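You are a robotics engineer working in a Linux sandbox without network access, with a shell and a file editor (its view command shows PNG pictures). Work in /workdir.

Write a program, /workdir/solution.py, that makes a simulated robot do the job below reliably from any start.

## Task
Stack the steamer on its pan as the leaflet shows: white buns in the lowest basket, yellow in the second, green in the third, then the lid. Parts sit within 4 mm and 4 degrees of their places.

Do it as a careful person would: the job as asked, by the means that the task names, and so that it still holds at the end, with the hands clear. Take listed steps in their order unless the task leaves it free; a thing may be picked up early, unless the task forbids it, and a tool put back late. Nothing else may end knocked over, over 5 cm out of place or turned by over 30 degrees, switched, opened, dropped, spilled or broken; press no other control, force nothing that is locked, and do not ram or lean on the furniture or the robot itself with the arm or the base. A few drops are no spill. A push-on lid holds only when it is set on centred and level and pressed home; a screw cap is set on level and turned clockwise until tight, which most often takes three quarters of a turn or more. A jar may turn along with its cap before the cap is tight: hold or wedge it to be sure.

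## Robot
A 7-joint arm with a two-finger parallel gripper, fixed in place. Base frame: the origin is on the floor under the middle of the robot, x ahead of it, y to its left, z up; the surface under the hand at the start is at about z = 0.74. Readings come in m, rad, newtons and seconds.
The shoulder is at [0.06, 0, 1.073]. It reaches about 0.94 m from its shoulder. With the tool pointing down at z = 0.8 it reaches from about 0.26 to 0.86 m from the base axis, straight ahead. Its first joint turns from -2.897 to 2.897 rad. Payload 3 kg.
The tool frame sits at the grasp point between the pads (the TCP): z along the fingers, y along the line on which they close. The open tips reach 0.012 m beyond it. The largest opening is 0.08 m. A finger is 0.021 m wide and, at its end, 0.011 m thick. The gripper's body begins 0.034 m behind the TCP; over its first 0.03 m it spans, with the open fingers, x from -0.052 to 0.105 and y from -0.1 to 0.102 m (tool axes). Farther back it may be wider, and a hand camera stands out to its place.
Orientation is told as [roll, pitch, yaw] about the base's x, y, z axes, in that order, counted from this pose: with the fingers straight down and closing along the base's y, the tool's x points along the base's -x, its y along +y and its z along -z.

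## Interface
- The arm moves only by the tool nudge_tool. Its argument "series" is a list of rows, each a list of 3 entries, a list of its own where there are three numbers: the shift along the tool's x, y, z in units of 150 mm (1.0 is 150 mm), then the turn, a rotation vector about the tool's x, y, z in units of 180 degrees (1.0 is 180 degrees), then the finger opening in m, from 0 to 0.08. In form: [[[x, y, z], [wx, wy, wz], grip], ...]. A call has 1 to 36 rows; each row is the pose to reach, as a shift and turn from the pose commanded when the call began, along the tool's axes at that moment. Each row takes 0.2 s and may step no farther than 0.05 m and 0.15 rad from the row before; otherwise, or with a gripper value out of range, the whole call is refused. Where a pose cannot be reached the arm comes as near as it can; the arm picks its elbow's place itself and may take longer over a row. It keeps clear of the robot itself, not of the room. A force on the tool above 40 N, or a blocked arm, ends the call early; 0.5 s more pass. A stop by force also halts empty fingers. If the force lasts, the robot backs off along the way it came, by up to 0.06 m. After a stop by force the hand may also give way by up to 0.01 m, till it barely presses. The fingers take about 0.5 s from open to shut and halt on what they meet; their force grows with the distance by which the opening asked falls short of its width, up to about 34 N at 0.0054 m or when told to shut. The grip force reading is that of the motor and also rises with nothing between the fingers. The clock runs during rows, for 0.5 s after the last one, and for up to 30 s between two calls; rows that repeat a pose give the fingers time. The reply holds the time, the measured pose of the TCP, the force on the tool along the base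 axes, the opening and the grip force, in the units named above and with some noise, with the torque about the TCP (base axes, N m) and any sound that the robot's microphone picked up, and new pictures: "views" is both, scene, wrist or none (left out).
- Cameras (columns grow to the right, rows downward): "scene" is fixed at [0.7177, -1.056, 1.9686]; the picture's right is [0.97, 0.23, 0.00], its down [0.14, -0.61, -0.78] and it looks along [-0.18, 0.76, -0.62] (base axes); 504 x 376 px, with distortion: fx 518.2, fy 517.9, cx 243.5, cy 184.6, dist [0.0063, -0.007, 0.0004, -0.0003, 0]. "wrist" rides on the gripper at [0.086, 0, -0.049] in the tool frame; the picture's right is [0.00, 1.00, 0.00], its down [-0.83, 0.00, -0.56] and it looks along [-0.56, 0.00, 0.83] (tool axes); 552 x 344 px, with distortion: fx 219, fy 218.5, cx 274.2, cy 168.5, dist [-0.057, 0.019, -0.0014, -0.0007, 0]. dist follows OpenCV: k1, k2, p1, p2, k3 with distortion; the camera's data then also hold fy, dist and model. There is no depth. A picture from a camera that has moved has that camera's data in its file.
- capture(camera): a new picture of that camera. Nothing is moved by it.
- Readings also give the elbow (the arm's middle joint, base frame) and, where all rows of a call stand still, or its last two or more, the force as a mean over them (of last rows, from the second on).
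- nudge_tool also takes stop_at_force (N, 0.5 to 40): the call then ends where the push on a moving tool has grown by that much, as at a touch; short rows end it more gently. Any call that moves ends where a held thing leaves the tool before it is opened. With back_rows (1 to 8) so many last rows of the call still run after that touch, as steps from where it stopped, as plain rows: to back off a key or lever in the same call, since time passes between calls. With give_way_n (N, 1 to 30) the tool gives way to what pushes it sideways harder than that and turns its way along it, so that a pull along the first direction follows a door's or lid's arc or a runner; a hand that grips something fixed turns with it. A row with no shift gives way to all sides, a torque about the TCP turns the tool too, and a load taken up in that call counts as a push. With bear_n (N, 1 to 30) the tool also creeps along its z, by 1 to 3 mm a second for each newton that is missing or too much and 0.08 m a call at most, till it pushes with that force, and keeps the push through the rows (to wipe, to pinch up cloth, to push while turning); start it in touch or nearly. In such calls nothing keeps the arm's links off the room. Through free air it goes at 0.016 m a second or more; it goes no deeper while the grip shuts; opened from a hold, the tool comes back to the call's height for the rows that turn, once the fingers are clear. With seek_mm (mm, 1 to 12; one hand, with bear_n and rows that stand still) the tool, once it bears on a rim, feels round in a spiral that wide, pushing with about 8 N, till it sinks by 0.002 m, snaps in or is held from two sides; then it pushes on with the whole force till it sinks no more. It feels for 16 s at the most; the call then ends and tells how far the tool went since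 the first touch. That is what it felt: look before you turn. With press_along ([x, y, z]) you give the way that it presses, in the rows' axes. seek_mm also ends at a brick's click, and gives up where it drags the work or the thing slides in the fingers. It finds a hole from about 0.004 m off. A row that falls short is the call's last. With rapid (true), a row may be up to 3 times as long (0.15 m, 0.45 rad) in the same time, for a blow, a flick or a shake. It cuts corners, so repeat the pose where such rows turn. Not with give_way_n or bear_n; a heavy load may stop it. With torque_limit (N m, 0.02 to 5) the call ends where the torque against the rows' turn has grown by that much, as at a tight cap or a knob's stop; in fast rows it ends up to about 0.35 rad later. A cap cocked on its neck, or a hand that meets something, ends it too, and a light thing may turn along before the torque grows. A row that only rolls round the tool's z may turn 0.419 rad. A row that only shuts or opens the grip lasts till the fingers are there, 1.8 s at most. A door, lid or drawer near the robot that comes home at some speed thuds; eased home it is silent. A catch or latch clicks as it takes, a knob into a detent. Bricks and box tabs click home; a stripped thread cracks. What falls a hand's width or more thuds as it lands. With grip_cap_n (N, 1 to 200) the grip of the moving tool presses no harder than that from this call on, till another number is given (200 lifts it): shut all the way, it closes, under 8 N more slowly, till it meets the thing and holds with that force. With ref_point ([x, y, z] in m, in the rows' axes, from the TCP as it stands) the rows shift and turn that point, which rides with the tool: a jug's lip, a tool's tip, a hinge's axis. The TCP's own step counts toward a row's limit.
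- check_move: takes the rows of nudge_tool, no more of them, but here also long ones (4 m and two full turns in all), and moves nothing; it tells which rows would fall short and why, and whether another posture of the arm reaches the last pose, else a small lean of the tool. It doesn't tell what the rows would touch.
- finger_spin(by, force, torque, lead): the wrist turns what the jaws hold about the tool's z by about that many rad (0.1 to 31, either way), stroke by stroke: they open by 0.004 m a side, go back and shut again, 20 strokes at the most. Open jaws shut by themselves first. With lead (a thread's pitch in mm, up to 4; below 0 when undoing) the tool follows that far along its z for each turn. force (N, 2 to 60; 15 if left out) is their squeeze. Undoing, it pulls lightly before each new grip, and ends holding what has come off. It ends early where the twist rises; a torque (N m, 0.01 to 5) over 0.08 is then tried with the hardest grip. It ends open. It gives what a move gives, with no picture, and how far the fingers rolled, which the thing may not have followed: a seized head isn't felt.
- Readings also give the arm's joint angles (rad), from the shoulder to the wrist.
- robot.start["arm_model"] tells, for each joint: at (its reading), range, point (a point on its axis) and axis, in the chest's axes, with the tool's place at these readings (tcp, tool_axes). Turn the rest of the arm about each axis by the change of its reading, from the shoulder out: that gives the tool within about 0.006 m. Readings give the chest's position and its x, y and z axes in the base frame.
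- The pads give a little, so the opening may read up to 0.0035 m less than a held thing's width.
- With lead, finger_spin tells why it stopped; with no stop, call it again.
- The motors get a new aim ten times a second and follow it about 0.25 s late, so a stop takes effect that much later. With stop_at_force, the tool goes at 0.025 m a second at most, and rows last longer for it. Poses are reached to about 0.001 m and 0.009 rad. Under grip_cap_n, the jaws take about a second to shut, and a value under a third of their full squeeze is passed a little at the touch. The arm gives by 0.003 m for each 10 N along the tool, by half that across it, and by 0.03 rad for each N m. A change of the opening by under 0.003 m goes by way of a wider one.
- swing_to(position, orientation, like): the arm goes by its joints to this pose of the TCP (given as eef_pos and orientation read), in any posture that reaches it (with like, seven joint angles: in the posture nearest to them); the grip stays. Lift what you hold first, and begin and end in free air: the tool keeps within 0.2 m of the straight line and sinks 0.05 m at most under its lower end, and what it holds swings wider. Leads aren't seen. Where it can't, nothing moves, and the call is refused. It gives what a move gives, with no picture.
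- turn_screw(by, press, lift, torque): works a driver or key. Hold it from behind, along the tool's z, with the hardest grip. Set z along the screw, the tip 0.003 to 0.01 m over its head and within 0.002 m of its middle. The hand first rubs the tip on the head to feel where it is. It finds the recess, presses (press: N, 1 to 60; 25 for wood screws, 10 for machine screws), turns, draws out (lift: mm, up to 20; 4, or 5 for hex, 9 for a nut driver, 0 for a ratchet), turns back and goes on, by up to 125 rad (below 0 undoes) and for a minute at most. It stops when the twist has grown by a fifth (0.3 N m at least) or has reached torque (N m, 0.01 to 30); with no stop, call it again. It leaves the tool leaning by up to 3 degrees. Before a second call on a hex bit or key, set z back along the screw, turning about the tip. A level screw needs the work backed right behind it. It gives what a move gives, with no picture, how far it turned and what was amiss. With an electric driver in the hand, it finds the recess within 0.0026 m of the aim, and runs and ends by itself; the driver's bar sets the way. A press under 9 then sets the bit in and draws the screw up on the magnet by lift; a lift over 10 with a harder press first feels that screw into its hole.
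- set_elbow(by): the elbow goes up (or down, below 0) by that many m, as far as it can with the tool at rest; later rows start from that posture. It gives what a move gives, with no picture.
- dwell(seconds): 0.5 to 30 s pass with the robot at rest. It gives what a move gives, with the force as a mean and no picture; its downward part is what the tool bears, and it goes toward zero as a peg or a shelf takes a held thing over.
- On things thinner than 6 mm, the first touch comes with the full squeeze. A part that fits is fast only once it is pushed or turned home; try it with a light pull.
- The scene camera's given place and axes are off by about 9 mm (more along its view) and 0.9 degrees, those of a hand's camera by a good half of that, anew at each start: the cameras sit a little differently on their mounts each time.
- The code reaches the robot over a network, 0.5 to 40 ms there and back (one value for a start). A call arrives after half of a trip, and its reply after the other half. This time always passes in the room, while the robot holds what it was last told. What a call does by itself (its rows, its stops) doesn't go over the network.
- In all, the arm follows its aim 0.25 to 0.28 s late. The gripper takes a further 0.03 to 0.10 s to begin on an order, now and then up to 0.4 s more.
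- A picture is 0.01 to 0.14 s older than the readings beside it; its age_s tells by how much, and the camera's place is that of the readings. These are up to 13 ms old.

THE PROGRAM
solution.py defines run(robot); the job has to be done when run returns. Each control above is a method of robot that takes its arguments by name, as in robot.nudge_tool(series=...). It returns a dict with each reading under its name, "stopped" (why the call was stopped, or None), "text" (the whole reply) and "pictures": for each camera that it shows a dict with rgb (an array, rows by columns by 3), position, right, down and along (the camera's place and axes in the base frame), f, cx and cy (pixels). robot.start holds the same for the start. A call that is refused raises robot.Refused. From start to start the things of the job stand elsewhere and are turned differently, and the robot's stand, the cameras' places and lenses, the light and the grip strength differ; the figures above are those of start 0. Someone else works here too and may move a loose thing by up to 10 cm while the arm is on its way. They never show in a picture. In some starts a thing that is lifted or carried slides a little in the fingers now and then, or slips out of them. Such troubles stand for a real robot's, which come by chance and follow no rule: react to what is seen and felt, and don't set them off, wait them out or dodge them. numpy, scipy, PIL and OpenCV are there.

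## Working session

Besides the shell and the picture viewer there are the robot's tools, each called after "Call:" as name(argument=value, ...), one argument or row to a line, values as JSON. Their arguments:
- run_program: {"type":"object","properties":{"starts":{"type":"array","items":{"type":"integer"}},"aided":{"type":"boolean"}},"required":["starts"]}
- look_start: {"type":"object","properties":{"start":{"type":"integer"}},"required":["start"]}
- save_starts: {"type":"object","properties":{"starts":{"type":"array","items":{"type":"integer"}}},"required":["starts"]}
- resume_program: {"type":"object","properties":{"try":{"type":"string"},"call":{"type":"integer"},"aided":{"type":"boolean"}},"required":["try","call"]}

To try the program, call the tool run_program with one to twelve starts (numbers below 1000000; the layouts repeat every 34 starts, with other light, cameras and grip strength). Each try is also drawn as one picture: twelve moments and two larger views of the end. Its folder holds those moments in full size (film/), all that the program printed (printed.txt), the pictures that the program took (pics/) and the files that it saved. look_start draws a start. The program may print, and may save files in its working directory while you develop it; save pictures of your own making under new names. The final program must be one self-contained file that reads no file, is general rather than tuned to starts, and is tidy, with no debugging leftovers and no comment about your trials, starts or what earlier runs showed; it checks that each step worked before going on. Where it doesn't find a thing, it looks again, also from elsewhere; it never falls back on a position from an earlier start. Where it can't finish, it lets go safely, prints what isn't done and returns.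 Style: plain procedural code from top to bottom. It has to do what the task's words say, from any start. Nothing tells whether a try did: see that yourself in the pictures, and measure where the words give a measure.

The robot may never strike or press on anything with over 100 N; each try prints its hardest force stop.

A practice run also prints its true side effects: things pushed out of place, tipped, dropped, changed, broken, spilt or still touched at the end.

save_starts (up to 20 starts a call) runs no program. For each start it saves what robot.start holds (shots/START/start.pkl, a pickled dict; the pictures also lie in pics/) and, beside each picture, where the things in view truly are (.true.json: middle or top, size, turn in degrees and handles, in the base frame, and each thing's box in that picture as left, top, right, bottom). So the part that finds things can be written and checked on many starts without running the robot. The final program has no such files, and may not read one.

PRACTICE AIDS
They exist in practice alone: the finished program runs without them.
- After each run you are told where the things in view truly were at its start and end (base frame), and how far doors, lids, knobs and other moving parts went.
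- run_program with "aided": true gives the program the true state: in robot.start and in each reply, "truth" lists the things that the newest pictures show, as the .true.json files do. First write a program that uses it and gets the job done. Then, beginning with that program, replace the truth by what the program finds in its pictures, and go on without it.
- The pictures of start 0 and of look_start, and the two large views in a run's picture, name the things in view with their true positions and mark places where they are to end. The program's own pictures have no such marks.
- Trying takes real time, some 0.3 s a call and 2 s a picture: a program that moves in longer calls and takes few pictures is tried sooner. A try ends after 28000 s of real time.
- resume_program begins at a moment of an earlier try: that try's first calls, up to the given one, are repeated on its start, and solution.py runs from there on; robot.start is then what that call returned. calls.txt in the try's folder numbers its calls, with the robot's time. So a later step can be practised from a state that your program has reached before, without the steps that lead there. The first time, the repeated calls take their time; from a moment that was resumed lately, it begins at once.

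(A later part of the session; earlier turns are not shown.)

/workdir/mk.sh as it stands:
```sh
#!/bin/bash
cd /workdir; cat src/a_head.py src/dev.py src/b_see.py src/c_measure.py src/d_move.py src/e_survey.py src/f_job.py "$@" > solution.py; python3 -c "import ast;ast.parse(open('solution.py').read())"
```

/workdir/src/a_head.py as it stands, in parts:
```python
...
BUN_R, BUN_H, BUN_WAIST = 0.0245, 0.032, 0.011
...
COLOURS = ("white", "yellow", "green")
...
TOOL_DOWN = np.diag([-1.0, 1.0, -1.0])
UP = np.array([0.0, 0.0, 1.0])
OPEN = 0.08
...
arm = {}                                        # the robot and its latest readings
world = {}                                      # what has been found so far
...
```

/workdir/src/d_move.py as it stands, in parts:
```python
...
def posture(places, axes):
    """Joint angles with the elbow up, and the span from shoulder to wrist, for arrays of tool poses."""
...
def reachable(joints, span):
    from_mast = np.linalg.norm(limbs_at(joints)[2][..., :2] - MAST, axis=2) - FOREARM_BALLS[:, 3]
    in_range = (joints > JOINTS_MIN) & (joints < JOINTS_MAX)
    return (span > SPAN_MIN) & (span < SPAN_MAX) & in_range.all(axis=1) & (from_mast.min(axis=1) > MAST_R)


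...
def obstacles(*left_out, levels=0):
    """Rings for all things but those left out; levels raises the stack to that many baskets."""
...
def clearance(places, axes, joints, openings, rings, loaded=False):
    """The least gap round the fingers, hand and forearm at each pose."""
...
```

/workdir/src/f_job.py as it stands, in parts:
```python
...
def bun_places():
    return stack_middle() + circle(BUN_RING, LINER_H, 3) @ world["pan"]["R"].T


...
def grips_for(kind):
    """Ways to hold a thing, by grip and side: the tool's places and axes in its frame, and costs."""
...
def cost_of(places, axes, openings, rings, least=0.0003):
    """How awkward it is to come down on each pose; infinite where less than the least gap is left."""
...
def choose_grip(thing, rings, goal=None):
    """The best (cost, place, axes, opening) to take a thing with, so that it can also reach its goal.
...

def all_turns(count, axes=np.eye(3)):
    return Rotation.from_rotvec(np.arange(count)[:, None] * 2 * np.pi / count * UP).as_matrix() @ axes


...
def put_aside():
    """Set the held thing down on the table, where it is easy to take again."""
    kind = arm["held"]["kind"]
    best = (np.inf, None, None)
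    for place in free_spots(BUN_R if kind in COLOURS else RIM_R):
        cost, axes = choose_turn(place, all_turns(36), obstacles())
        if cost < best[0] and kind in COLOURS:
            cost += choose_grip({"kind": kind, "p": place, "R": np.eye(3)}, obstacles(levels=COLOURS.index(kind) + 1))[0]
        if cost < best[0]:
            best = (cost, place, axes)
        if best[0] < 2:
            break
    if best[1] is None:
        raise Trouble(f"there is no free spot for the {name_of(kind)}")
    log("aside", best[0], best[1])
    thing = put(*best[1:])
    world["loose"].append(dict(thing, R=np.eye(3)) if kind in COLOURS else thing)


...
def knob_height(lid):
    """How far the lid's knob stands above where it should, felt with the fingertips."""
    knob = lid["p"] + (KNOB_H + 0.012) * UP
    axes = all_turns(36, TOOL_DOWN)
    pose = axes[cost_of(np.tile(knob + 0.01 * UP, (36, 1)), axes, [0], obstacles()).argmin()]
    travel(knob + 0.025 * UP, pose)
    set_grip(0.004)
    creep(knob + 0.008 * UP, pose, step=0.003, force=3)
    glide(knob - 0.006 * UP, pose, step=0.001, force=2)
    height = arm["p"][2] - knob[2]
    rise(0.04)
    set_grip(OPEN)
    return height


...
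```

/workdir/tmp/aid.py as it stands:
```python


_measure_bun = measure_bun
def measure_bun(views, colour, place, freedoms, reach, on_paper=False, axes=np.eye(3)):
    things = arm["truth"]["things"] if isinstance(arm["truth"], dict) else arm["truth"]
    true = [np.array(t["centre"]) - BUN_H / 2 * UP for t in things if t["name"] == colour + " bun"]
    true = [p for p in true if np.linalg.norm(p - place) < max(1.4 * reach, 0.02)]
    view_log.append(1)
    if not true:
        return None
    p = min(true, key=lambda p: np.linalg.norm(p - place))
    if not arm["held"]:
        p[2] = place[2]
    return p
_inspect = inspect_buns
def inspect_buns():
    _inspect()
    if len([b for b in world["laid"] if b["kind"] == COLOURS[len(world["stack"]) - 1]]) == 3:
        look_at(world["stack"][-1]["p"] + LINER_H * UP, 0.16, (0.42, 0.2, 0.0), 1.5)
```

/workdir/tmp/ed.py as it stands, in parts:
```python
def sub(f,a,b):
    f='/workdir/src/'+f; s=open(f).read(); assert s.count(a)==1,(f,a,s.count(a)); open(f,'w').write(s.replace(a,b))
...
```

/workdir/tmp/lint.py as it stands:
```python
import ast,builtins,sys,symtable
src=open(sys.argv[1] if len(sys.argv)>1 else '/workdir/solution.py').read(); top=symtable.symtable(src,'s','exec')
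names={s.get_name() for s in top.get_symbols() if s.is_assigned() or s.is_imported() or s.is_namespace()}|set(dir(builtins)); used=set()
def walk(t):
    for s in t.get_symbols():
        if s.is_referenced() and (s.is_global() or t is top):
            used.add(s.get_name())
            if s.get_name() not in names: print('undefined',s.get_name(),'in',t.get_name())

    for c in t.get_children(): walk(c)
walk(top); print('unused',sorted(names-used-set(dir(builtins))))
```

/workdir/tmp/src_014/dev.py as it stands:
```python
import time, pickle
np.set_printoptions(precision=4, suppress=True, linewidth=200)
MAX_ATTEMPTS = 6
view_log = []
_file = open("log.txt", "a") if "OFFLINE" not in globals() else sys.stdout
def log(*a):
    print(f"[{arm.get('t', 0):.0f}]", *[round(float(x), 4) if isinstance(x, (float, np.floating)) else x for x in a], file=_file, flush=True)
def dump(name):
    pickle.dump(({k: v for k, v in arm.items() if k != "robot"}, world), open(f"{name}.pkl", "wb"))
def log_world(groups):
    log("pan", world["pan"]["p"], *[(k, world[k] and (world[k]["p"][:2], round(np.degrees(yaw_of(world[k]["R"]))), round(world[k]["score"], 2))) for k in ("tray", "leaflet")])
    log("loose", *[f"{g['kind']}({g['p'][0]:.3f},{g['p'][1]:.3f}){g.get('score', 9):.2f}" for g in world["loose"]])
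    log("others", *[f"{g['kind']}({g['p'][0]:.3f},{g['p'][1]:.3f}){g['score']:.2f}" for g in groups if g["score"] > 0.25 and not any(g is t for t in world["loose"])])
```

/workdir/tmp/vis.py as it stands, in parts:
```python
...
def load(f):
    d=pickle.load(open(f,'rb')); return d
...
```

```bash
cd /workdir && python3 - <<'E'
exec(open('tmp/common.py').read())
a,w=pickle.load(open('tmp/mock1.pkl','rb')); arm.update(a); world.update(w)
g=bun_places()[0]; pan=world['pan']
offs,axes,base=grips_for('white'); P=g+offs@pan['R'].T; A=pan['R']@axes; j,sp=posture(P,A); ok=reachable(j,sp)
gap=clearance(P,A,j,[.052],obstacles()); c=cost_of(P,A,[.052],obstacles(),least=.004)
for i in np.argsort(-gap)[:12]: print(round(gap[i],4),ok[i],c[i],base.ravel()[i],j[i],(BUN_WAIST*UP-offs[i])@axes[i])
b=world['loose'][-1]; print(choose_grip(b,obstacles(b),(g,pan['R'],36)))
E
```

```text
0.0071 False inf 3.4 [-0.6178 -0.1506  0.      2.7392  0.2683  0.3924 -3.9125] [0.006 0.    0.014]
0.006 True 1.296294981684608 3.2 [-0.6237 -0.1326  0.      2.6852  0.1058  0.5054 -0.627 ] [-0.006  0.     0.014]
0.006 False inf 3.2 [-0.6237 -0.1326  0.      2.6852  0.1058  0.5054 -3.7686] [0.006 0.    0.014]
0.0053 True 1.4209511074490269 0.5 [-0.6229 -0.1239  0.      2.6858  0.1075  0.4961 -0.6282] [-0.006  0.     0.011]
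0.0053 False inf 0.5 [-0.6229 -0.1239  0.      2.6858  0.1075  0.4961 -3.7698] [0.006 0.    0.011]
0.0049 False inf 3.0 [-0.6164 -0.1052  0.      2.6227  0.      0.6241 -3.6708] [0.006 0.    0.014]
0.0049 False inf 0.3 [-0.6164 -0.0978  0.      2.6244  0.      0.615  -3.6708] [0.006 0.    0.011]
0.0049 True 1.5182215448637884 0.3 [-0.6164 -0.0978  0.      2.6244  0.      0.615  -0.5292] [-0.006  0.     0.011]
0.0049 True 1.5182215448637884 3.0 [-0.6164 -0.1052  0.      2.6227  0.      0.6241 -0.5292] [-0.006  0.     0.014]
0.0043 False inf 0.7 [-0.6157 -0.1406  0.      2.7385  0.2738  0.3831 -3.9164] [0.006 0.    0.011]
0.004 False inf 3.6 [-0.5893 -0.1572  0.      2.7751  0.5327  0.2949  2.1435] [0.006 0.    0.014]
0.0037 True inf 0.5 [-0.6025 -0.0633  0.      2.558  -0.0734  0.7353 -0.4586] [-0.006  0.     0.011]
(np.float64(11.219936109221518), array([0.0006, 0.0036, 0.0195]), array([[-0.1659, -0.9848,  0.0513],
       [-0.9408,  0.1736,  0.291 ],
       [-0.2955,  0.    , -0.9553]]), 0.066)
```

```bash
cd /workdir && python3 - <<'E'
import sys; sys.path.insert(0,'tmp')
from ed import *
sub('f_job.py','''            cost += choose_grip({"kind": kind, "p": place, "R": np.eye(3)}, obstacles(levels=COLOURS.index(kind) + 1))[0]
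''','''            cost += 2 * upright_at(place + 0.02 * UP, OPEN, obstacles(levels=COLOURS.index(kind) + 1))[0]
''')
sub('f_job.py','        if best[0] < 2:\n','        if best[0] < 2.5:\n')
sub('f_job.py','''def all_turns(''','''def upright_at(place, opening, rings):
    """The best (cost, axes) for the tool to stand upright at a place."""
    axes = all_turns(36, TOOL_DOWN)
    cost = cost_of(np.tile(place, (36, 1)), axes, [opening], rings)
    return cost.min(), axes[cost.argmin()]


def all_turns(''')
sub('f_job.py','''    axes = all_turns(36, TOOL_DOWN)
    pose = axes[cost_of(np.tile(knob + 0.01 * UP, (36, 1)), axes, [0], obstacles()).argmin()]
''','''    pose = upright_at(knob + 0.01 * UP, 0, obstacles())[1]
''')
E
(timeout 570 python3 tmp/mock.py 1 2 20 12 17 > tmp/o1 2>&1 & timeout 570 python3 tmp/mock.py 31 27 4 32 > tmp/o2 2>&1; wait); cat tmp/o1 tmp/o2 | sed 's/array//g' | cut -c1-400; ./mk.sh tmp/aid.py && python3 tmp/lint.py
```

```text
1 The steamer 287 34s grip:white11.7 inf aside:1.764 [ 0.57   -0.4575] grip:green11.7 inf aside:2.091 [ 0.5212 -0.4532]
2 The steamer 273 31s grip:green11.1 inf aside:1.626 [0.119 0.549]
20 The steamer 291 30s grip:white12.0 inf aside:1.746 [0.753 0.038] grip:green11.9 inf aside:1.785 [0.454  0.3765]
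12 The steamer 255 33s
17 The steamer 271 47s grip:green12.5 inf aside:1.457 [0.0335 0.537 ]
31 The steamer 307 30s shadow:[3.1089 3.1089 7.1745] aside:2.318 [ 0.754 -0.075] grip:white11.9 inf aside:2.071 [0.7688 0.0505] grip:green11.8 inf aside:1.787 [0.519  0.3235]
27 The steamer 286 30s grip:yellow11.9 inf aside:2.119 [0.052  0.5755] grip:green12.9 inf aside:1.825 [0.052  0.5755] 1.8
4 The steamer 288 34s shadow:[3.1318    inf] aside:2.175 [0.063 0.555] grip:green11.5 path:-0.004 inf aside:1.687 [-0.061  0.556] path:-0.004
32 The steamer 290 38s grip:white11.9 inf aside:2.15 [0.638  0.3857] grip:green12.0 inf aside:1.799 [0.034 0.553] 1.9
unused ['_measure_bun', 'copy', 'run', 'time']
```

Call:
run_program(
  starts=[0,31,38,36,46,55],
  aided=true,
)

```text
start 0: the program ran to its end; ended at 642 s after 404 calls; force stops 0; side effects: none; picture: runs/022_start0/film.png
truly, at the start (base frame, m): steamer pan middle [0.269, 0.346, 0.775], turned -43.0 degrees; steamer basket middle [0.116, 0.466, 0.766], turned -42.0 degrees; white bun middle [0.324, 0.183, 0.756], turned -174.0 degrees; white bun middle [0.506, 0.272, 0.76], turned 5.0 degrees; white bun middle [0.719, 0.27, 0.756], turned 92.0 degrees; steamer basket middle [0.036, 0.808, 0.766], turned 87.0 degrees; yellow bun middle [0.456, 0.223, 0.76], turned -28.0 degrees; yellow bun middle [0.595, 0.245, 0.76], turned 63.0 degrees; yellow bun middle [0.506, 0.371, 0.76], turned 72.0 degrees; steamer basket middle [0.235, 0.651, 0.766], turned 57.0 degrees; green bun middle [0.541, 0.075, 0.756], turned -87.0 degrees; green bun middle [0.574, 0.435, 0.756], turned 57.0 degrees; green bun middle [0.656, 0.359, 0.756], turned -66.0 degrees; woven lid middle [0.447, 0.506, 0.763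], turned -44.0 degrees; bun tray middle [0.506, 0.272, 0.746], turned -45.0 degrees; leaflet middle [0.627, 0.602, 0.873], turned -45.0 degrees
truly, at the end (base frame, m): steamer pan middle [0.269, 0.346, 0.775], turned -43.0 degrees; steamer basket middle [0.269, 0.347, 0.828], turned -43.0 degrees; steamer basket middle [0.269, 0.348, 0.916], turned 137.0 degrees; steamer basket middle [0.269, 0.347, 0.872], turned -43.0 degrees; woven lid middle [0.269, 0.347, 0.957], turned -44.0 degrees
truly, parts that move: light switch rocker turns from -7 (shut) to 7 (open) degrees: -7 at the start, -7 to -7 on the way, -7 at the end
The steamer is stacked.

start 31: the program ran to its end; ended at 84 s after 39 calls; force stops 0; side effects: st curry1 is still touched; picture: runs/022_start31/film.png
truly, at the start (base frame, m): steamer pan middle [0.552, 0.085, 0.775], turned -45.0 degrees; steamer basket middle [0.396, 0.199, 0.766], turned -49.0 degrees; white bun middle [0.676, -0.018, 0.76], turned 158.0 degrees; white bun middle [0.803, 0.016, 0.76], turned 16.0 degrees; white bun middle [0.911, 0.111, 0.756], turned 61.0 degrees; steamer basket middle [0.305, 0.466, 0.766], turned 151.0 degrees; yellow bun middle [0.705, -0.166, 0.756], turned 101.0 degrees; yellow bun middle [0.937, -0.116, 0.756], turned -63.0 degrees; yellow bun middle [0.893, 0.001, 0.76], turned -42.0 degrees; steamer basket middle [0.56, 0.365, 0.766], turned 37.0 degrees; green bun middle [0.809, -0.239, 0.756], turned 79.0 degrees; green bun middle [0.601, -0.079, 0.756], turned 10.0 degrees; green bun middle [0.826, 0.177, 0.756], turned -173.0 degrees; woven lid middle [0.706, 0.237, 0.763], turned -45.0 degrees
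truly, at the end (base frame, m): steamer pan middle [0.552, 0.085, 0.775], turned -45.0 degrees; steamer basket middle [0.396, 0.199, 0.766], turned -49.0 degrees; white bun middle [0.676, -0.018, 0.76], turned 158.0 degrees; white bun middle [0.803, 0.016, 0.76], turned 16.0 degrees; white bun middle [0.911, 0.111, 0.756], turned 61.0 degrees; steamer basket middle [0.305, 0.466, 0.766], turned 151.0 degrees; yellow bun middle [0.705, -0.166, 0.756], turned 101.0 degrees; yellow bun middle [0.937, -0.115, 0.826], turned -63.0 degrees; yellow bun middle [0.893, 0.001, 0.76], turned -42.0 degrees; steamer basket middle [0.56, 0.365, 0.766], turned 37.0 degrees; green bun middle [0.809, -0.239, 0.756], turned 79.0 degrees; green bun middle [0.601, -0.079, 0.756], turned 10.0 degrees; green bun middle [0.826, 0.177, 0.756], turned -173.0 degrees; woven lid middle [0.706, 0.237, 0.763], turned -45.0 degrees; bun tray middle [0.788, -0.011, 0.746], turned -45.0 degrees; checked dish towel middle [1.305, -0.264, 0.758]
Looking again: there is no free spot for the yellow bun.
Looking again: there is no free spot for the yellow bun.
Looking again: there is no free spot for the yellow bun.
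Looking again: there is no free spot for the yellow bun.
Looking again: there is no free spot for the yellow bun.
Looking again: there is no free spot for the yellow bun.
Looking again: there is no free spot for the yellow bun.
Not done

start 38: the program ran to its end; ended at 412 s after 247 calls; force stops 0; side effects: st callaloo1 is still touched; picture: runs/022_start38/film.png
truly, at the start (base frame, m): steamer pan middle [0.29, 0.383, 0.775], turned -2.0 degrees; steamer basket middle [0.06, 0.396, 0.766], turned 10.0 degrees; white bun middle [0.44, 0.41, 0.76], turned 0.0 degrees; white bun middle [0.51, 0.48, 0.76], turned 50.0 degrees; white bun middle [0.585, 0.563, 0.76], turned 151.0 degrees; steamer basket middle [-0.171, 0.54, 0.766], turned -131.0 degrees; yellow bun middle [0.566, 0.396, 0.76], turned 59.0 degrees; yellow bun middle [0.648, 0.479, 0.756], turned 120.0 degrees; yellow bun middle [0.545, 0.665, 0.756], turned 76.0 degrees; steamer basket middle [0.064, 0.608, 0.766], turned 177.0 degrees; green bun middle [0.466, 0.308, 0.756], turned -54.0 degrees; green bun middle [0.625, 0.679, 0.756], turned -110.0 degrees; green bun middle [0.492, 0.554, 0.76], turned 1.0 degrees; woven lid middle [0.269, 0.604, 0.763], turned -7.0 degrees
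truly, at the end (base frame, m): steamer pan middle [0.29, 0.383, 0.775], turned -2.0 degrees; steamer basket middle [0.29, 0.383, 0.828], turned -1.0 degrees; steamer basket middle [-0.171, 0.54, 0.766], turned -131.0 degrees; yellow bun middle [0.291, 0.42, 0.872], turned 57.0 degrees; yellow bun middle [0.258, 0.365, 0.872], turned 137.0 degrees; steamer basket middle [0.291, 0.382, 0.872], turned 178.0 degrees; green bun middle [0.466, 0.308, 0.756], turned -54.0 degrees; green bun middle [0.626, 0.679, 0.866], turned -110.0 degrees; green bun middle [0.492, 0.554, 0.76], turned 1.0 degrees; woven lid middle [0.269, 0.604, 0.763], turned -7.0 degrees; bun tray middle [0.51, 0.48, 0.746], turned 0.0 degrees; leaflet middle [0.33, 0.824, 0.873], turned 0.0 degrees
Looking again: the arm was held up.
Looking again: the arm was held up.
Looking again: the arm was held up.
Looking again: the arm was held up.
Looking again: the arm was held up.
Looking again: the arm was held up.
Looking again: the arm was held up.
Not done

start 36: the program ran to its end; ended at 1496 s after 924 calls; force stops 0; side effects: none; picture: runs/022_start36/film.png
truly, at the start (base frame, m): steamer pan middle [0.293, 0.384, 0.775], turned -1.0 degrees; steamer basket middle [0.081, 0.374, 0.766], turned -11.0 degrees; white bun middle [0.429, 0.329, 0.756], turned 117.0 degrees; white bun middle [0.53, 0.331, 0.756], turned 174.0 degrees; white bun middle [0.585, 0.57, 0.76], turned 100.0 degrees; steamer basket middle [-0.213, 0.43, 0.766], turned -86.0 degrees; yellow bun middle [0.6, 0.418, 0.76], turned 50.0 degrees; yellow bun middle [0.685, 0.537, 0.756], turned -59.0 degrees; yellow bun middle [0.489, 0.573, 0.76], turned 148.0 degrees; steamer basket middle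 [0.082, 0.585, 0.766], turned 83.0 degrees; green bun middle [0.625, 0.318, 0.756], turned 178.0 degrees; green bun middle [0.504, 0.432, 0.76], turned -92.0 degrees; green bun middle [0.451, 0.668, 0.756], turned 51.0 degrees; woven lid middle [0.301, 0.601, 0.763], turned -8.0 degrees; bun tray middle [0.515, 0.5, 0.746], turned 0.0 degrees
truly, at the end (base frame, m): steamer pan middle [0.294, 0.383, 0.775], turned -2.0 degrees; steamer basket middle [0.293, 0.383, 0.828], turned -5.0 degrees; steamer basket middle [0.293, 0.383, 0.916], turned 176.0 degrees; steamer basket middle [0.293, 0.383, 0.872], turned -4.0 degrees; woven lid middle [0.292, 0.382, 0.957], turned -2.0 degrees
Looking again: the basket does not go down.
Looking again: the basket slipped out.
Looking again: the basket does not go down.
Looking again: the basket does not go down.
Looking again: the basket is not where it was.
Looking again: the basket is not where it was.
Looking again: the arm was held up.
Looking again: the arm was held up.
Looking again: the basket does not go down.
The steamer is stacked.

start 46: the program ran to its end; ended at 727 s after 444 calls; force stops 0; side effects: none; picture: runs/022_start46/film.png
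truly, at the start (base frame, m): steamer pan middle [0.233, 0.386, 0.775], turned 3.0 degrees; steamer basket middle [0.046, 0.39, 0.766], turned -2.0 degrees; white bun middle [0.407, 0.321, 0.756], turned 114.0 degrees; white bun middle [0.415, 0.512, 0.76], turned -102.0 degrees; white bun middle [0.356, 0.66, 0.756], turned 166.0 degrees; steamer basket middle [-0.204, 0.459, 0.766], turned -141.0 degrees; yellow bun middle [0.38, 0.419, 0.76], turned -164.0 degrees; yellow bun middle [0.632, 0.327, 0.756], turned 158.0 degrees; yellow bun middle [0.418, 0.583, 0.76], turned 74.0 degrees; steamer basket middle [0.024, 0.584, 0.766], turned 84.0 degrees; green bun middle [0.493, 0.299, 0.756], turned 37.0 degrees; green bun middle [0.53, 0.577, 0.76], turned -104.0 degrees; green bun middle [0.478, 0.67, 0.756], turned 151.0 degrees; woven lid middle [0.227, 0.609, 0.763], turned -6.0 degrees
truly, at the end (base frame, m): steamer pan middle [0.233, 0.386, 0.775], turned 3.0 degrees; steamer basket middle [0.232, 0.386, 0.828], turned 3.0 degrees; steamer basket middle [0.231, 0.386, 0.916], turned -177.0 degrees; steamer basket middle [0.232, 0.386, 0.872], turned 3.0 degrees; woven lid middle [0.232, 0.387, 0.957], turned 3.0 degrees
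Looking again: the yellow bun slipped out.
Looking again: the yellow bun slipped out.
The steamer is stacked.

start 55: the program ran to its end; ended at 647 s after 404 calls; force stops 0; side effects: none; picture: runs/022_start55/film.png
truly, at the start (base frame, m): steamer pan middle [0.339, 0.368, 0.775], turned -45.0 degrees; steamer basket middle [0.168, 0.487, 0.766], turned -50.0 degrees; white bun middle [0.389, 0.244, 0.756], turned -138.0 degrees; white bun middle [0.631, 0.243, 0.76], turned -33.0 degrees; white bun middle [0.735, 0.362, 0.756], turned -57.0 degrees; steamer basket middle [0.12, 0.768, 0.766], turned 22.0 degrees; yellow bun middle [0.526, 0.225, 0.76], turned -27.0 degrees; yellow bun middle [0.421, 0.147, 0.756], turned 163.0 degrees; yellow bun middle [0.574, 0.374, 0.76], turned 73.0 degrees; steamer basket middle [0.335, 0.647, 0.766], turned 26.0 degrees; green bun middle [0.653, 0.121, 0.756], turned -144.0 degrees; green bun middle [0.533, 0.078, 0.756], turned 13.0 degrees; green bun middle [0.773, 0.23, 0.756], turned -118.0 degrees; woven lid middle [0.515, 0.512, 0.763], turned -45.0 degrees
truly, at the end (base frame, m): steamer pan middle [0.339, 0.368, 0.775], turned -45.0 degrees; steamer basket middle [0.337, 0.368, 0.828], turned -47.0 degrees; steamer basket middle [0.338, 0.368, 0.916], turned -47.0 degrees; steamer basket middle [0.338, 0.369, 0.872], turned -47.0 degrees; woven lid middle [0.337, 0.368, 0.957], turned -45.0 degrees
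The steamer is stacked.
```

```bash
cd /workdir && cat mk.sh && wc -l src/*.py
```

```text
#!/bin/bash
cd /workdir; cat src/a_head.py src/dev.py src/b_see.py src/c_measure.py src/d_move.py src/e_survey.py src/f_job.py "$@" > solution.py; python3 -c "import ast;ast.parse(open('solution.py').read())"
  116 src/a_head.py
  216 src/b_see.py
  233 src/c_measure.py
  298 src/d_move.py
   30 src/dev.py
  154 src/e_survey.py
  515 src/f_job.py
 1562 total
```

```bash
cd /workdir && cat src/a_head.py src/dev.py src/b_see.py
```

```text
"""Stack the steamer on its pan as the leaflet shows.

Pan, basket, three white buns, basket, three yellow buns, basket, three green buns, lid.
Everything is found with the hand camera. Lengths are in m, angles in rad.
"""
import itertools

import cv2
import numpy as np
from scipy import ndimage
from scipy.optimize import least_squares
from scipy.spatial.transform import Rotation

# The parts. Heights count from a part's underside.
RIM_R = 0.0815                                  # collar of the pan and of a basket
PAN_H, PAN_SEAT = 0.070, 0.062
HANDLE_R, HANDLE_H = 0.1035, 0.047
BASKET_H, BASKET_SEAT, LINER_H = 0.052, 0.044, 0.0104
WALL_R, WALL_FACETS = 0.074, 16                 # where the fingers pinch a basket
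LID_R, LID_H, KNOB_R, KNOB_H = 0.075, 0.022, 0.0125, 0.046
BUN_R, BUN_H, BUN_WAIST = 0.0245, 0.032, 0.011
BUN_RING = 0.0365                               # the buns' distance from a basket's middle
TRAY_HALF, TRAY_H, TRAY_FLOOR = 0.1125, 0.012, 0.004
LEAFLET_HALF, LEAFLET_H, LEAFLET_LEAN = 0.21, 0.265, np.radians(30)
COLOURS = ("white", "yellow", "green")
LINER_HOLES = np.array([[0.0, 0.0, LINER_H]] + [
    [r * np.cos(2 * np.pi * i / n), r * np.sin(2 * np.pi * i / n), LINER_H]
    for r, n in ((0.0182, 6), (0.0351, 12), (0.052, 18)) for i in range(n)])
PROFILES = {                                    # (radius, height) of the round parts
    "bun": [(0.016, 0), (0.0201, 0.002), (0.0223, 0.005), (0.0237, 0.009), (0.0239, 0.013),
            (0.0231, 0.017), (0.0215, 0.021), (0.018, 0.025), (0.0138, 0.028), (0.003, BUN_H)],
    "lid": [(LID_R, 0), (LID_R, LID_H)],
    "basket": [(0.075, 0), (RIM_R, 0.034), (RIM_R, BASKET_H)],
}

# The robot.
TOOL_DOWN = np.diag([-1.0, 1.0, -1.0])
UP = np.array([0.0, 0.0, 1.0])
OPEN = 0.08
MAST, MAST_R = np.array([-0.18, 0.17]), 0.03    # the pole on the robot's stand
CAMERA_AT = np.array([0.086, 0.0, -0.049])
CAMERA_ALONG = np.array([-0.5607, 0.0, 0.828])
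UPPER_ARM, FOREARM, ELBOW_KINK = 0.316, 0.384, 0.0825
WRIST_BACK, WRIST_ASIDE = 0.207, 0.088
SPAN_MIN, SPAN_MAX = 0.226, 0.7155              # from the shoulder to the wrist
JOINTS_MIN = np.array([-2.7, -1.6, -2.7, 0.2, -1.6, 0.2, -3.52])
JOINTS_MAX = np.array([2.7, 1.6, 2.7, 3.0, 1.6, 3.0, 1.95])
HAND_BALLS = np.array(                          # (x, y, z, radius) in the tool's axes
    [(0, 0.054, -0.077, 0.054), (0, -0.052, -0.08, 0.051), (0, 0, -0.095, 0.055)]
    + [(0, 0, z, 0.06) for z in (-0.14, -0.18, -0.22, -0.26)] + [(0.088, 0, -0.06, 0.024)])
HAND_CORNERS = np.array(                        # points on the hand's underside and sides
    [(x, y, -0.034) for x in np.linspace(-0.032, 0.032, 5) for y in np.linspace(-0.102, 0.102, 9)]
    + [(x, y, z) for x in (-0.032, 0.032) for y in (-0.102, 0.102) for z in (-0.05, -0.07, -0.1, -0.125)]
    + [(x, y, z) for x, z in ((-0.044, -0.0415), (-0.056, -0.0415), (-0.056, -0.06), (-0.056, -0.085), (0.05, -0.048),
                              (0.07, -0.048), (0.09, -0.048), (0.106, -0.048)) for y in (-0.022, 0.022)])
FOREARM_BALLS = np.array(                       # from the wrist: y along its hinge, z along the forearm
    [(0, -0.012, 0, 0.066), (0, 0.035, 0, 0.066), (0, 0.075, 0, 0.072), (0, 0.08, -0.06, 0.06),
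     (0, 0.075, -0.12, 0.06), (0, 0.04, -0.18, 0.07), (0, 0, -0.24, 0.075), (0, 0, -0.3, 0.075)])

arm = {}                                        # the robot and its latest readings
world = {}                                      # what has been found so far


class Trouble(Exception):
    """A step went wrong; the program looks again and tries anew."""


# ---------------------------------------------------------------- geometry

def turn(vector):
    return Rotation.from_rotvec(vector).as_matrix()


def turn_z(angle):
    return turn([0.0, 0.0, angle])


def heading(angle):
    """Level unit vector(s) at an angle from the base's x."""
    return np.stack([np.cos(angle), np.sin(angle), np.zeros_like(angle)], -1)


def wrap(angle, period=2 * np.pi):
    return (angle + period / 2) % period - period / 2


def unit(vectors):
    return vectors / np.linalg.norm(vectors, axis=-1, keepdims=True)


def apart(a, b):
    """Level distance."""
    return float(np.hypot(a[0] - b[0], a[1] - b[1]))


def azimuth_of(place):
    """Direction of a place as seen from the shoulder."""
    return float(np.arctan2(place[1] - arm["shoulder"][1], place[0] - arm["shoulder"][0]))


def yaw_of(axes):
    return float(np.arctan2(axes[1, 0], axes[0, 0]))


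def tilt_of(axes):
    return float(np.arccos(np.clip(axes[2, 2], -1, 1)))


def circle(radius, height, count=72):
    return radius * heading(np.arange(count) * 2 * np.pi / count) + height * UP


def tool_axes(yaw, lean=0.0):
    """The tool pointing down; a lean above 0 raises the camera's side."""
    return turn_z(yaw) @ TOOL_DOWN @ turn([0.0, lean, 0.0])

import time, pickle
np.set_printoptions(precision=4, suppress=True, linewidth=200)
MAX_STALLS = 7
view_log = []
_file = open("log.txt", "a") if "OFFLINE" not in globals() else sys.stdout
def log(*a):
    print(f"[{arm.get('t', 0):.0f}] #{arm.get('n', 0)}", *[round(float(x), 4) if isinstance(x, (float, np.floating)) else x for x in a], file=_file, flush=True)
def dump(name):
    pickle.dump(({k: v for k, v in arm.items() if k != "robot"}, world), open(f"{name}.pkl", "wb"))
def log_world(groups):
    log("pan", world["pan"]["p"], *[(k, world[k] and (world[k]["p"][:2], round(np.degrees(yaw_of(world[k]["R"]))), round(world[k]["score"], 2))) for k in ("tray", "leaflet")])
    log("loose", *[f"{g['kind']}({g['p'][0]:.3f},{g['p'][1]:.3f}){g.get('score', 9):.2f}" for g in world["loose"]])
    log("others", *[f"{g['kind']}({g['p'][0]:.3f},{g['p'][1]:.3f}){g['score']:.2f}" for g in groups if g["score"] > 0.25 and not any(g is t for t in world["loose"])])
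import copy, sys
class Recorder:
    def __init__(self, robot):
        self.robot, self.start, self.Refused, self.n, self.file = robot, robot.start, robot.Refused, 0, open("record.pkl", "ab")
    def __getattr__(self, name):
        def call(**k):
            reply = getattr(self.robot, name)(**k); self.n += 1; arm["n"] = self.n
            frame, names = sys._getframe(1), []
            while frame and frame.f_code.co_name != "run": names.append(frame.f_code.co_name); frame = frame.f_back
            row = {"n": self.n, "name": name, "by": names, "reply": {a: b for a, b in reply.items() if a not in ("pictures", "text")}}
            if name == "capture": row.update(arm={a: b for a, b in arm.items() if a != "robot"}, world=world)
            else: row["args"] = k
            if "truth" in reply: arm["truth"] = reply["truth"]
            pickle.dump(row, self.file); self.file.flush()
            if reply.get("stopped") and k.get("stop_at_force") != 2 and name != "capture": self.capture(camera="wrist"); self.capture(camera="scene")
            return reply
        return call

# ---------------------------------------------------------------- pictures

def make_view(picture, tcp, opening):
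    """A hand camera picture as log brightness and colour ratios, with the fingers masked."""
    rgb = picture["rgb"].astype(np.float32)
    log = np.log(rgb + 6)
    left, _, right = np.linalg.svd(np.array([picture[k] for k in ("right", "down", "along")]).T)
    axes = left @ right
    tool = axes @ np.array([[0, 1, 0], [-CAMERA_ALONG[2], 0, CAMERA_ALONG[0]], CAMERA_ALONG])
    view = {
        "tool": tool,
        "given": (tcp + tool @ CAMERA_AT, axes),
        "lens": np.array([[picture["f"], 0, picture["cx"]], [0, picture["fy"], picture["cy"]], [0, 0, 1]]),
        "dist": np.array(picture["dist"], float),
        "light": np.log(rgb.mean(axis=2) + 6),
        "red": log[..., 0] - log[..., 1],
        "yellow": log[..., 1] - log[..., 2],
        "glare": (rgb.max(axis=2) > 250).astype(np.float32),
    }
    free = np.zeros(rgb.shape[:2], np.uint8)
    free[2:-2, 2:-2] = 1
    for side in (-1, 1):
        corners = [(x, side * (opening / 2 + y), z) for x in (-0.014, 0.014)
                   for y, z in ((-0.003, 0.015), (0.014, 0.015), (-0.003, -0.05), (0.034, -0.05))]
        pixels = project(view, tcp + np.array(corners) @ tool.T)
        cv2.fillConvexPoly(free, cv2.convexHull(np.round(pixels).astype(np.int32)), 0)
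    view["free"] = free.astype(np.float32)
    return view


def camera(view, mount=None):
    """Place and axes of the camera, corrected by the measured error of its mount."""
    mount = world["mount"] if mount is None else mount
    place, axes = view["given"]
    return place + axes @ mount[:3], axes @ turn(mount[3:])


def project(view, points, mount=None):
    place, axes = camera(view, mount)
    local = (points - place) @ axes
    depth = np.maximum(local[..., 2], 1e-3)
    x, y = np.clip(local[..., 0] / depth, -4, 4), np.clip(local[..., 1] / depth, -4, 4)
    k1, k2, p1, p2, k3 = view["dist"]
    r2 = x * x + y * y
    scale = 1 + np.minimum(r2, 3) * (k1 + np.minimum(r2, 3) * (k2 + np.minimum(r2, 3) * k3))
    bent = np.stack([x * scale + 2 * p1 * x * y + p2 * (r2 + 2 * x * x),
                     y * scale + p1 * (r2 + 2 * y * y) + 2 * p2 * x * y], -1)
    return bent * np.diag(view["lens"])[:2] + view["lens"][:2, 2]


def sample(image, pixels):
    flat = pixels.reshape(-1, 2)
    values = ndimage.map_coordinates(image, [flat[:, 1], flat[:, 0]], order=1)
    return values.reshape(pixels.shape[:-1])


def plane_grid(middle, half, step, axes=np.eye(3)):
    """Points of a square patch of a plane; rows run along its y, columns along its x."""
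    ticks = np.arange(-round(half / step), round(half / step) + 1) * step
    return middle + ticks[None, :, None] * axes[:, 0] + ticks[:, None, None] * axes[:, 1]


def flatten(view, grid, *channels):
    """The picture's channels as they would lie on the grid's plane."""
    pixels = project(view, grid).astype(np.float32)
    return [cv2.remap(view[name], pixels, None, cv2.INTER_LINEAR, borderMode=cv2.BORDER_REPLICATE)
            for name in channels]


def blur(image, sigma):
    return cv2.GaussianBlur(image, (0, 0), sigma)


def ring_mean(image, inner, outer, step, weight=None):
    """Mean over a ring round each cell, optionally weighted by a function of the angle."""
    ticks = np.arange(-int(outer / step) - 1, int(outer / step) + 2) * step
    x, y = np.meshgrid(ticks, ticks)
    ring = ((np.hypot(x, y) >= inner) & (np.hypot(x, y) <= outer)).astype(np.float32)
    kernel = ring / ring.sum() * (weight(np.arctan2(y, x)) if weight else 1)
    return cv2.filter2D(image, -1, kernel.astype(np.float32))


def peaks(score, least, size):
    cells = np.argwhere((score == ndimage.maximum_filter(score, size)) & (score > least))
    return sorted(map(tuple, cells), key=lambda cell: -score[cell])


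def tan_share(red, yellow):
    """How much a colour is that of bamboo, from 0 to 1."""
    return np.clip((yellow - 0.16) / 0.14, 0, 1) * np.clip((1.05 - yellow) / 0.15, 0, 1) * (red > -0.03)


def bun_colour(view, pixels):
    """The kind of bun that has the colour seen at these pixels, if any."""
    plain = sample(view["glare"], pixels) < 0.1
    pixels = pixels[plain] if plain.mean() > 0.15 else pixels
    red, yellow = (np.median(sample(view[name], pixels)) for name in ("red", "yellow"))
    if yellow < 0.3:
        return "white" if abs(red) < 0.17 else None
    if red < 0.02:
        return "green" if yellow > 0.38 else None
    return "yellow" if yellow > 0.75 and red < 0.45 else None


# ---------------------------------------------------------------- finding things from above

def spot_things(view, level):
    """Rough places of the pan, baskets, lid and buns that stand at this level: (kind, place, score)."""
    step = 0.0025
    eye = camera(view)[0]
    half = min(0.6, 1.25 * (eye[2] - level))
    found = []

    def layer(height):
        grid = plane_grid(np.array([eye[0], eye[1], level + height]), half, step)
        return (grid, *flatten(view, grid, "light", "red", "yellow", "free"))

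    def note(kind, point, score):
        if apart(point, eye) < half and apart(point, (0, 0)) > 0.25:
            found.append((kind, np.array([point[0], point[1], level]), float(score)))

    grid, light, red, yellow, free = layer(BASKET_H)
    tan = tan_share(red, yellow) * free
    score = ring_mean(tan, 0.071, 0.080, step) - 0.7 * ring_mean(tan + 0.5 - 0.5 * free, 0.085, 0.092, step)
    hollow = 1 - ring_mean(tan, 0, 0.066, step)
    for cell in peaks(score * (hollow > 0.25), 0.45, 31):
        note("basket", grid[cell], score[cell])

    grid, light, red, yellow, free = layer(LID_H)
    tan = tan_share(red, yellow) * free
    filled = ring_mean(tan, 0, 0.072, step)
    score = filled - ring_mean(tan + 0.5 - 0.5 * free, 0.079, 0.088, step)
    for cell in peaks(score * (filled > 0.85), 0.45, 31):
        note("lid", grid[cell], score[cell])

    grid, light, red, yellow, free = layer(PAN_H)
    gy, gx = np.gradient(blur(light, 0.7))
    power = gx * gx + gy * gy + 0.03 ** 2
    grey = free * (blur(yellow, 1) < 0.25)
    score = (ring_mean(grey * (gx * gx - gy * gy) / power, 0.072, 0.083, step, lambda a: np.cos(2 * a))
             + ring_mean(grey * 2 * gx * gy / power, 0.072, 0.083, step, lambda a: np.sin(2 * a)))
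    for cell in peaks(score * (ring_mean(grey, 0.06, 0.08, step) > 0.8), 0.3, 31):
        note("pan", grid[cell], score[cell])

    grid, light, red, yellow, free = layer(BUN_H / 2)
    whole = ring_mean(free, 0, BUN_R, step) > 0.95
    for channel, scale, kinds in ((yellow, 0.5, COLOURS[1:]), (light, 0.4, COLOURS[:1])):
        soft = blur(channel, 1)
        around = np.sort([np.roll(soft, (round(-y / step), round(-x / step)), (0, 1))
                          for x, y, _ in circle(0.034, 0, 12)], axis=0)
        inside = ring_mean(channel, 0, 0.019, step)
        rise = np.minimum(inside - around[-3], 2 * (inside - around[-2]) + 0.1) / scale
        for cell in peaks(np.where(whole & (rise > 0.3), ring_mean(channel, 0, BUN_R, step), -9), -8, 13):
            colour = bun_colour(view, project(view, grid[cell] + circle(0.011, 0, 16)))
            if colour in kinds:
                note(colour, grid[cell], min(rise[cell], 1))
    return found


def mosaic(views, height, step):
    """Brightness on a level plane round the pan, blended from all views; NaN where unseen."""
    grid = plane_grid(world["pan"]["p"] + height * UP, 0.7, step)
    total, weights = 0, 0
    for view in views:
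        view["inside"] = cv2.distanceTransform(view["free"].astype(np.uint8), cv2.DIST_L2, 3)
        light, inside = flatten(view, grid, "light", "inside")
        steepness = -unit(grid - camera(view)[0])[..., 2]
        weight = np.minimum(inside, 40) * steepness ** 8
        total, weights = total + weight * (light - np.median(view["light"])), weights + weight
    return grid, np.where(weights > 0.05, total / np.maximum(weights, 1e-6), np.nan).astype(np.float32)


def match_outline(views, edges, yaws, step):
    """Best (score, place, yaw) of a shape given by edges: (height, brighter point, darker point)."""
    margin = int(0.3 / step)
    layers = {height: mosaic(views, height, step) for height in {edge[0] for edge in edges}}
    grid = layers[edges[0][0]][0]
    padded = {height: np.pad(light, margin, constant_values=np.nan) for height, (_, light) in layers.items()}

    def shifted(height, point, yaw):
        column, row = margin + np.round(turn_z(yaw)[:2, :2] @ point / step).astype(int)
        return padded[height][row:row + len(grid), column:column + len(grid)]

    best = (-1, None, None)
    for yaw in yaws:
        score = np.zeros(grid.shape[:2], np.float32)
        for height, bright, dark in edges:
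            contrast = shifted(height, bright, yaw) - shifted(height, dark, yaw)
            score += cv2.patchNaNs(np.clip(contrast, -0.3, 0.3), 0.05)
        score = blur(score, 0.8) / (0.3 * len(edges))
        cell = np.unravel_index(score.argmax(), score.shape)
        if score[cell] > best[0]:
            best = (float(score[cell]), np.array([*grid[cell][:2], world["table"]]), float(yaw))
    return best


def find_tray(views):
    """The tray, by its dark square rim."""
    edges = [(TRAY_H, turn_z(side)[:2, :2] @ [TRAY_HALF + 0.005, along], turn_z(side)[:2, :2] @ [TRAY_HALF - 0.003, along])
             for side in np.arange(4) * np.pi / 2 for along in np.linspace(-0.095, 0.095, 7)]
    score, place, yaw = match_outline(views, edges, np.radians(np.arange(0, 90, 2)), 0.0025)
    return {"p": place, "R": turn_z(yaw), "score": score} if score > 0.6 else None


def find_leaflet(views):
    """The middle of the leaflet's lower edge; the leaflet leans back along its x."""
    edges = [(0, np.array([0.008, along]), np.array([-0.008, along])) for along in np.linspace(-0.195, 0.195, 10)]
    for height, side in itertools.product((0, 0.025, 0.05, 0.075, 0.1), (-1, 1)):
        back = max(height * np.tan(LEAFLET_LEAN), 0.01)
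        edges.append((height, np.array([back, side * (LEAFLET_HALF - 0.006)]),
                      np.array([back, side * (LEAFLET_HALF + 0.012)])))
    yaws = azimuth_of(world["pan"]["p"]) + np.radians(np.arange(-60, 61, 2))
    score, place, yaw = match_outline(views, edges, yaws, 0.005)
    return {"p": place, "R": turn_z(yaw), "score": score} if score > 0.6 else None
```

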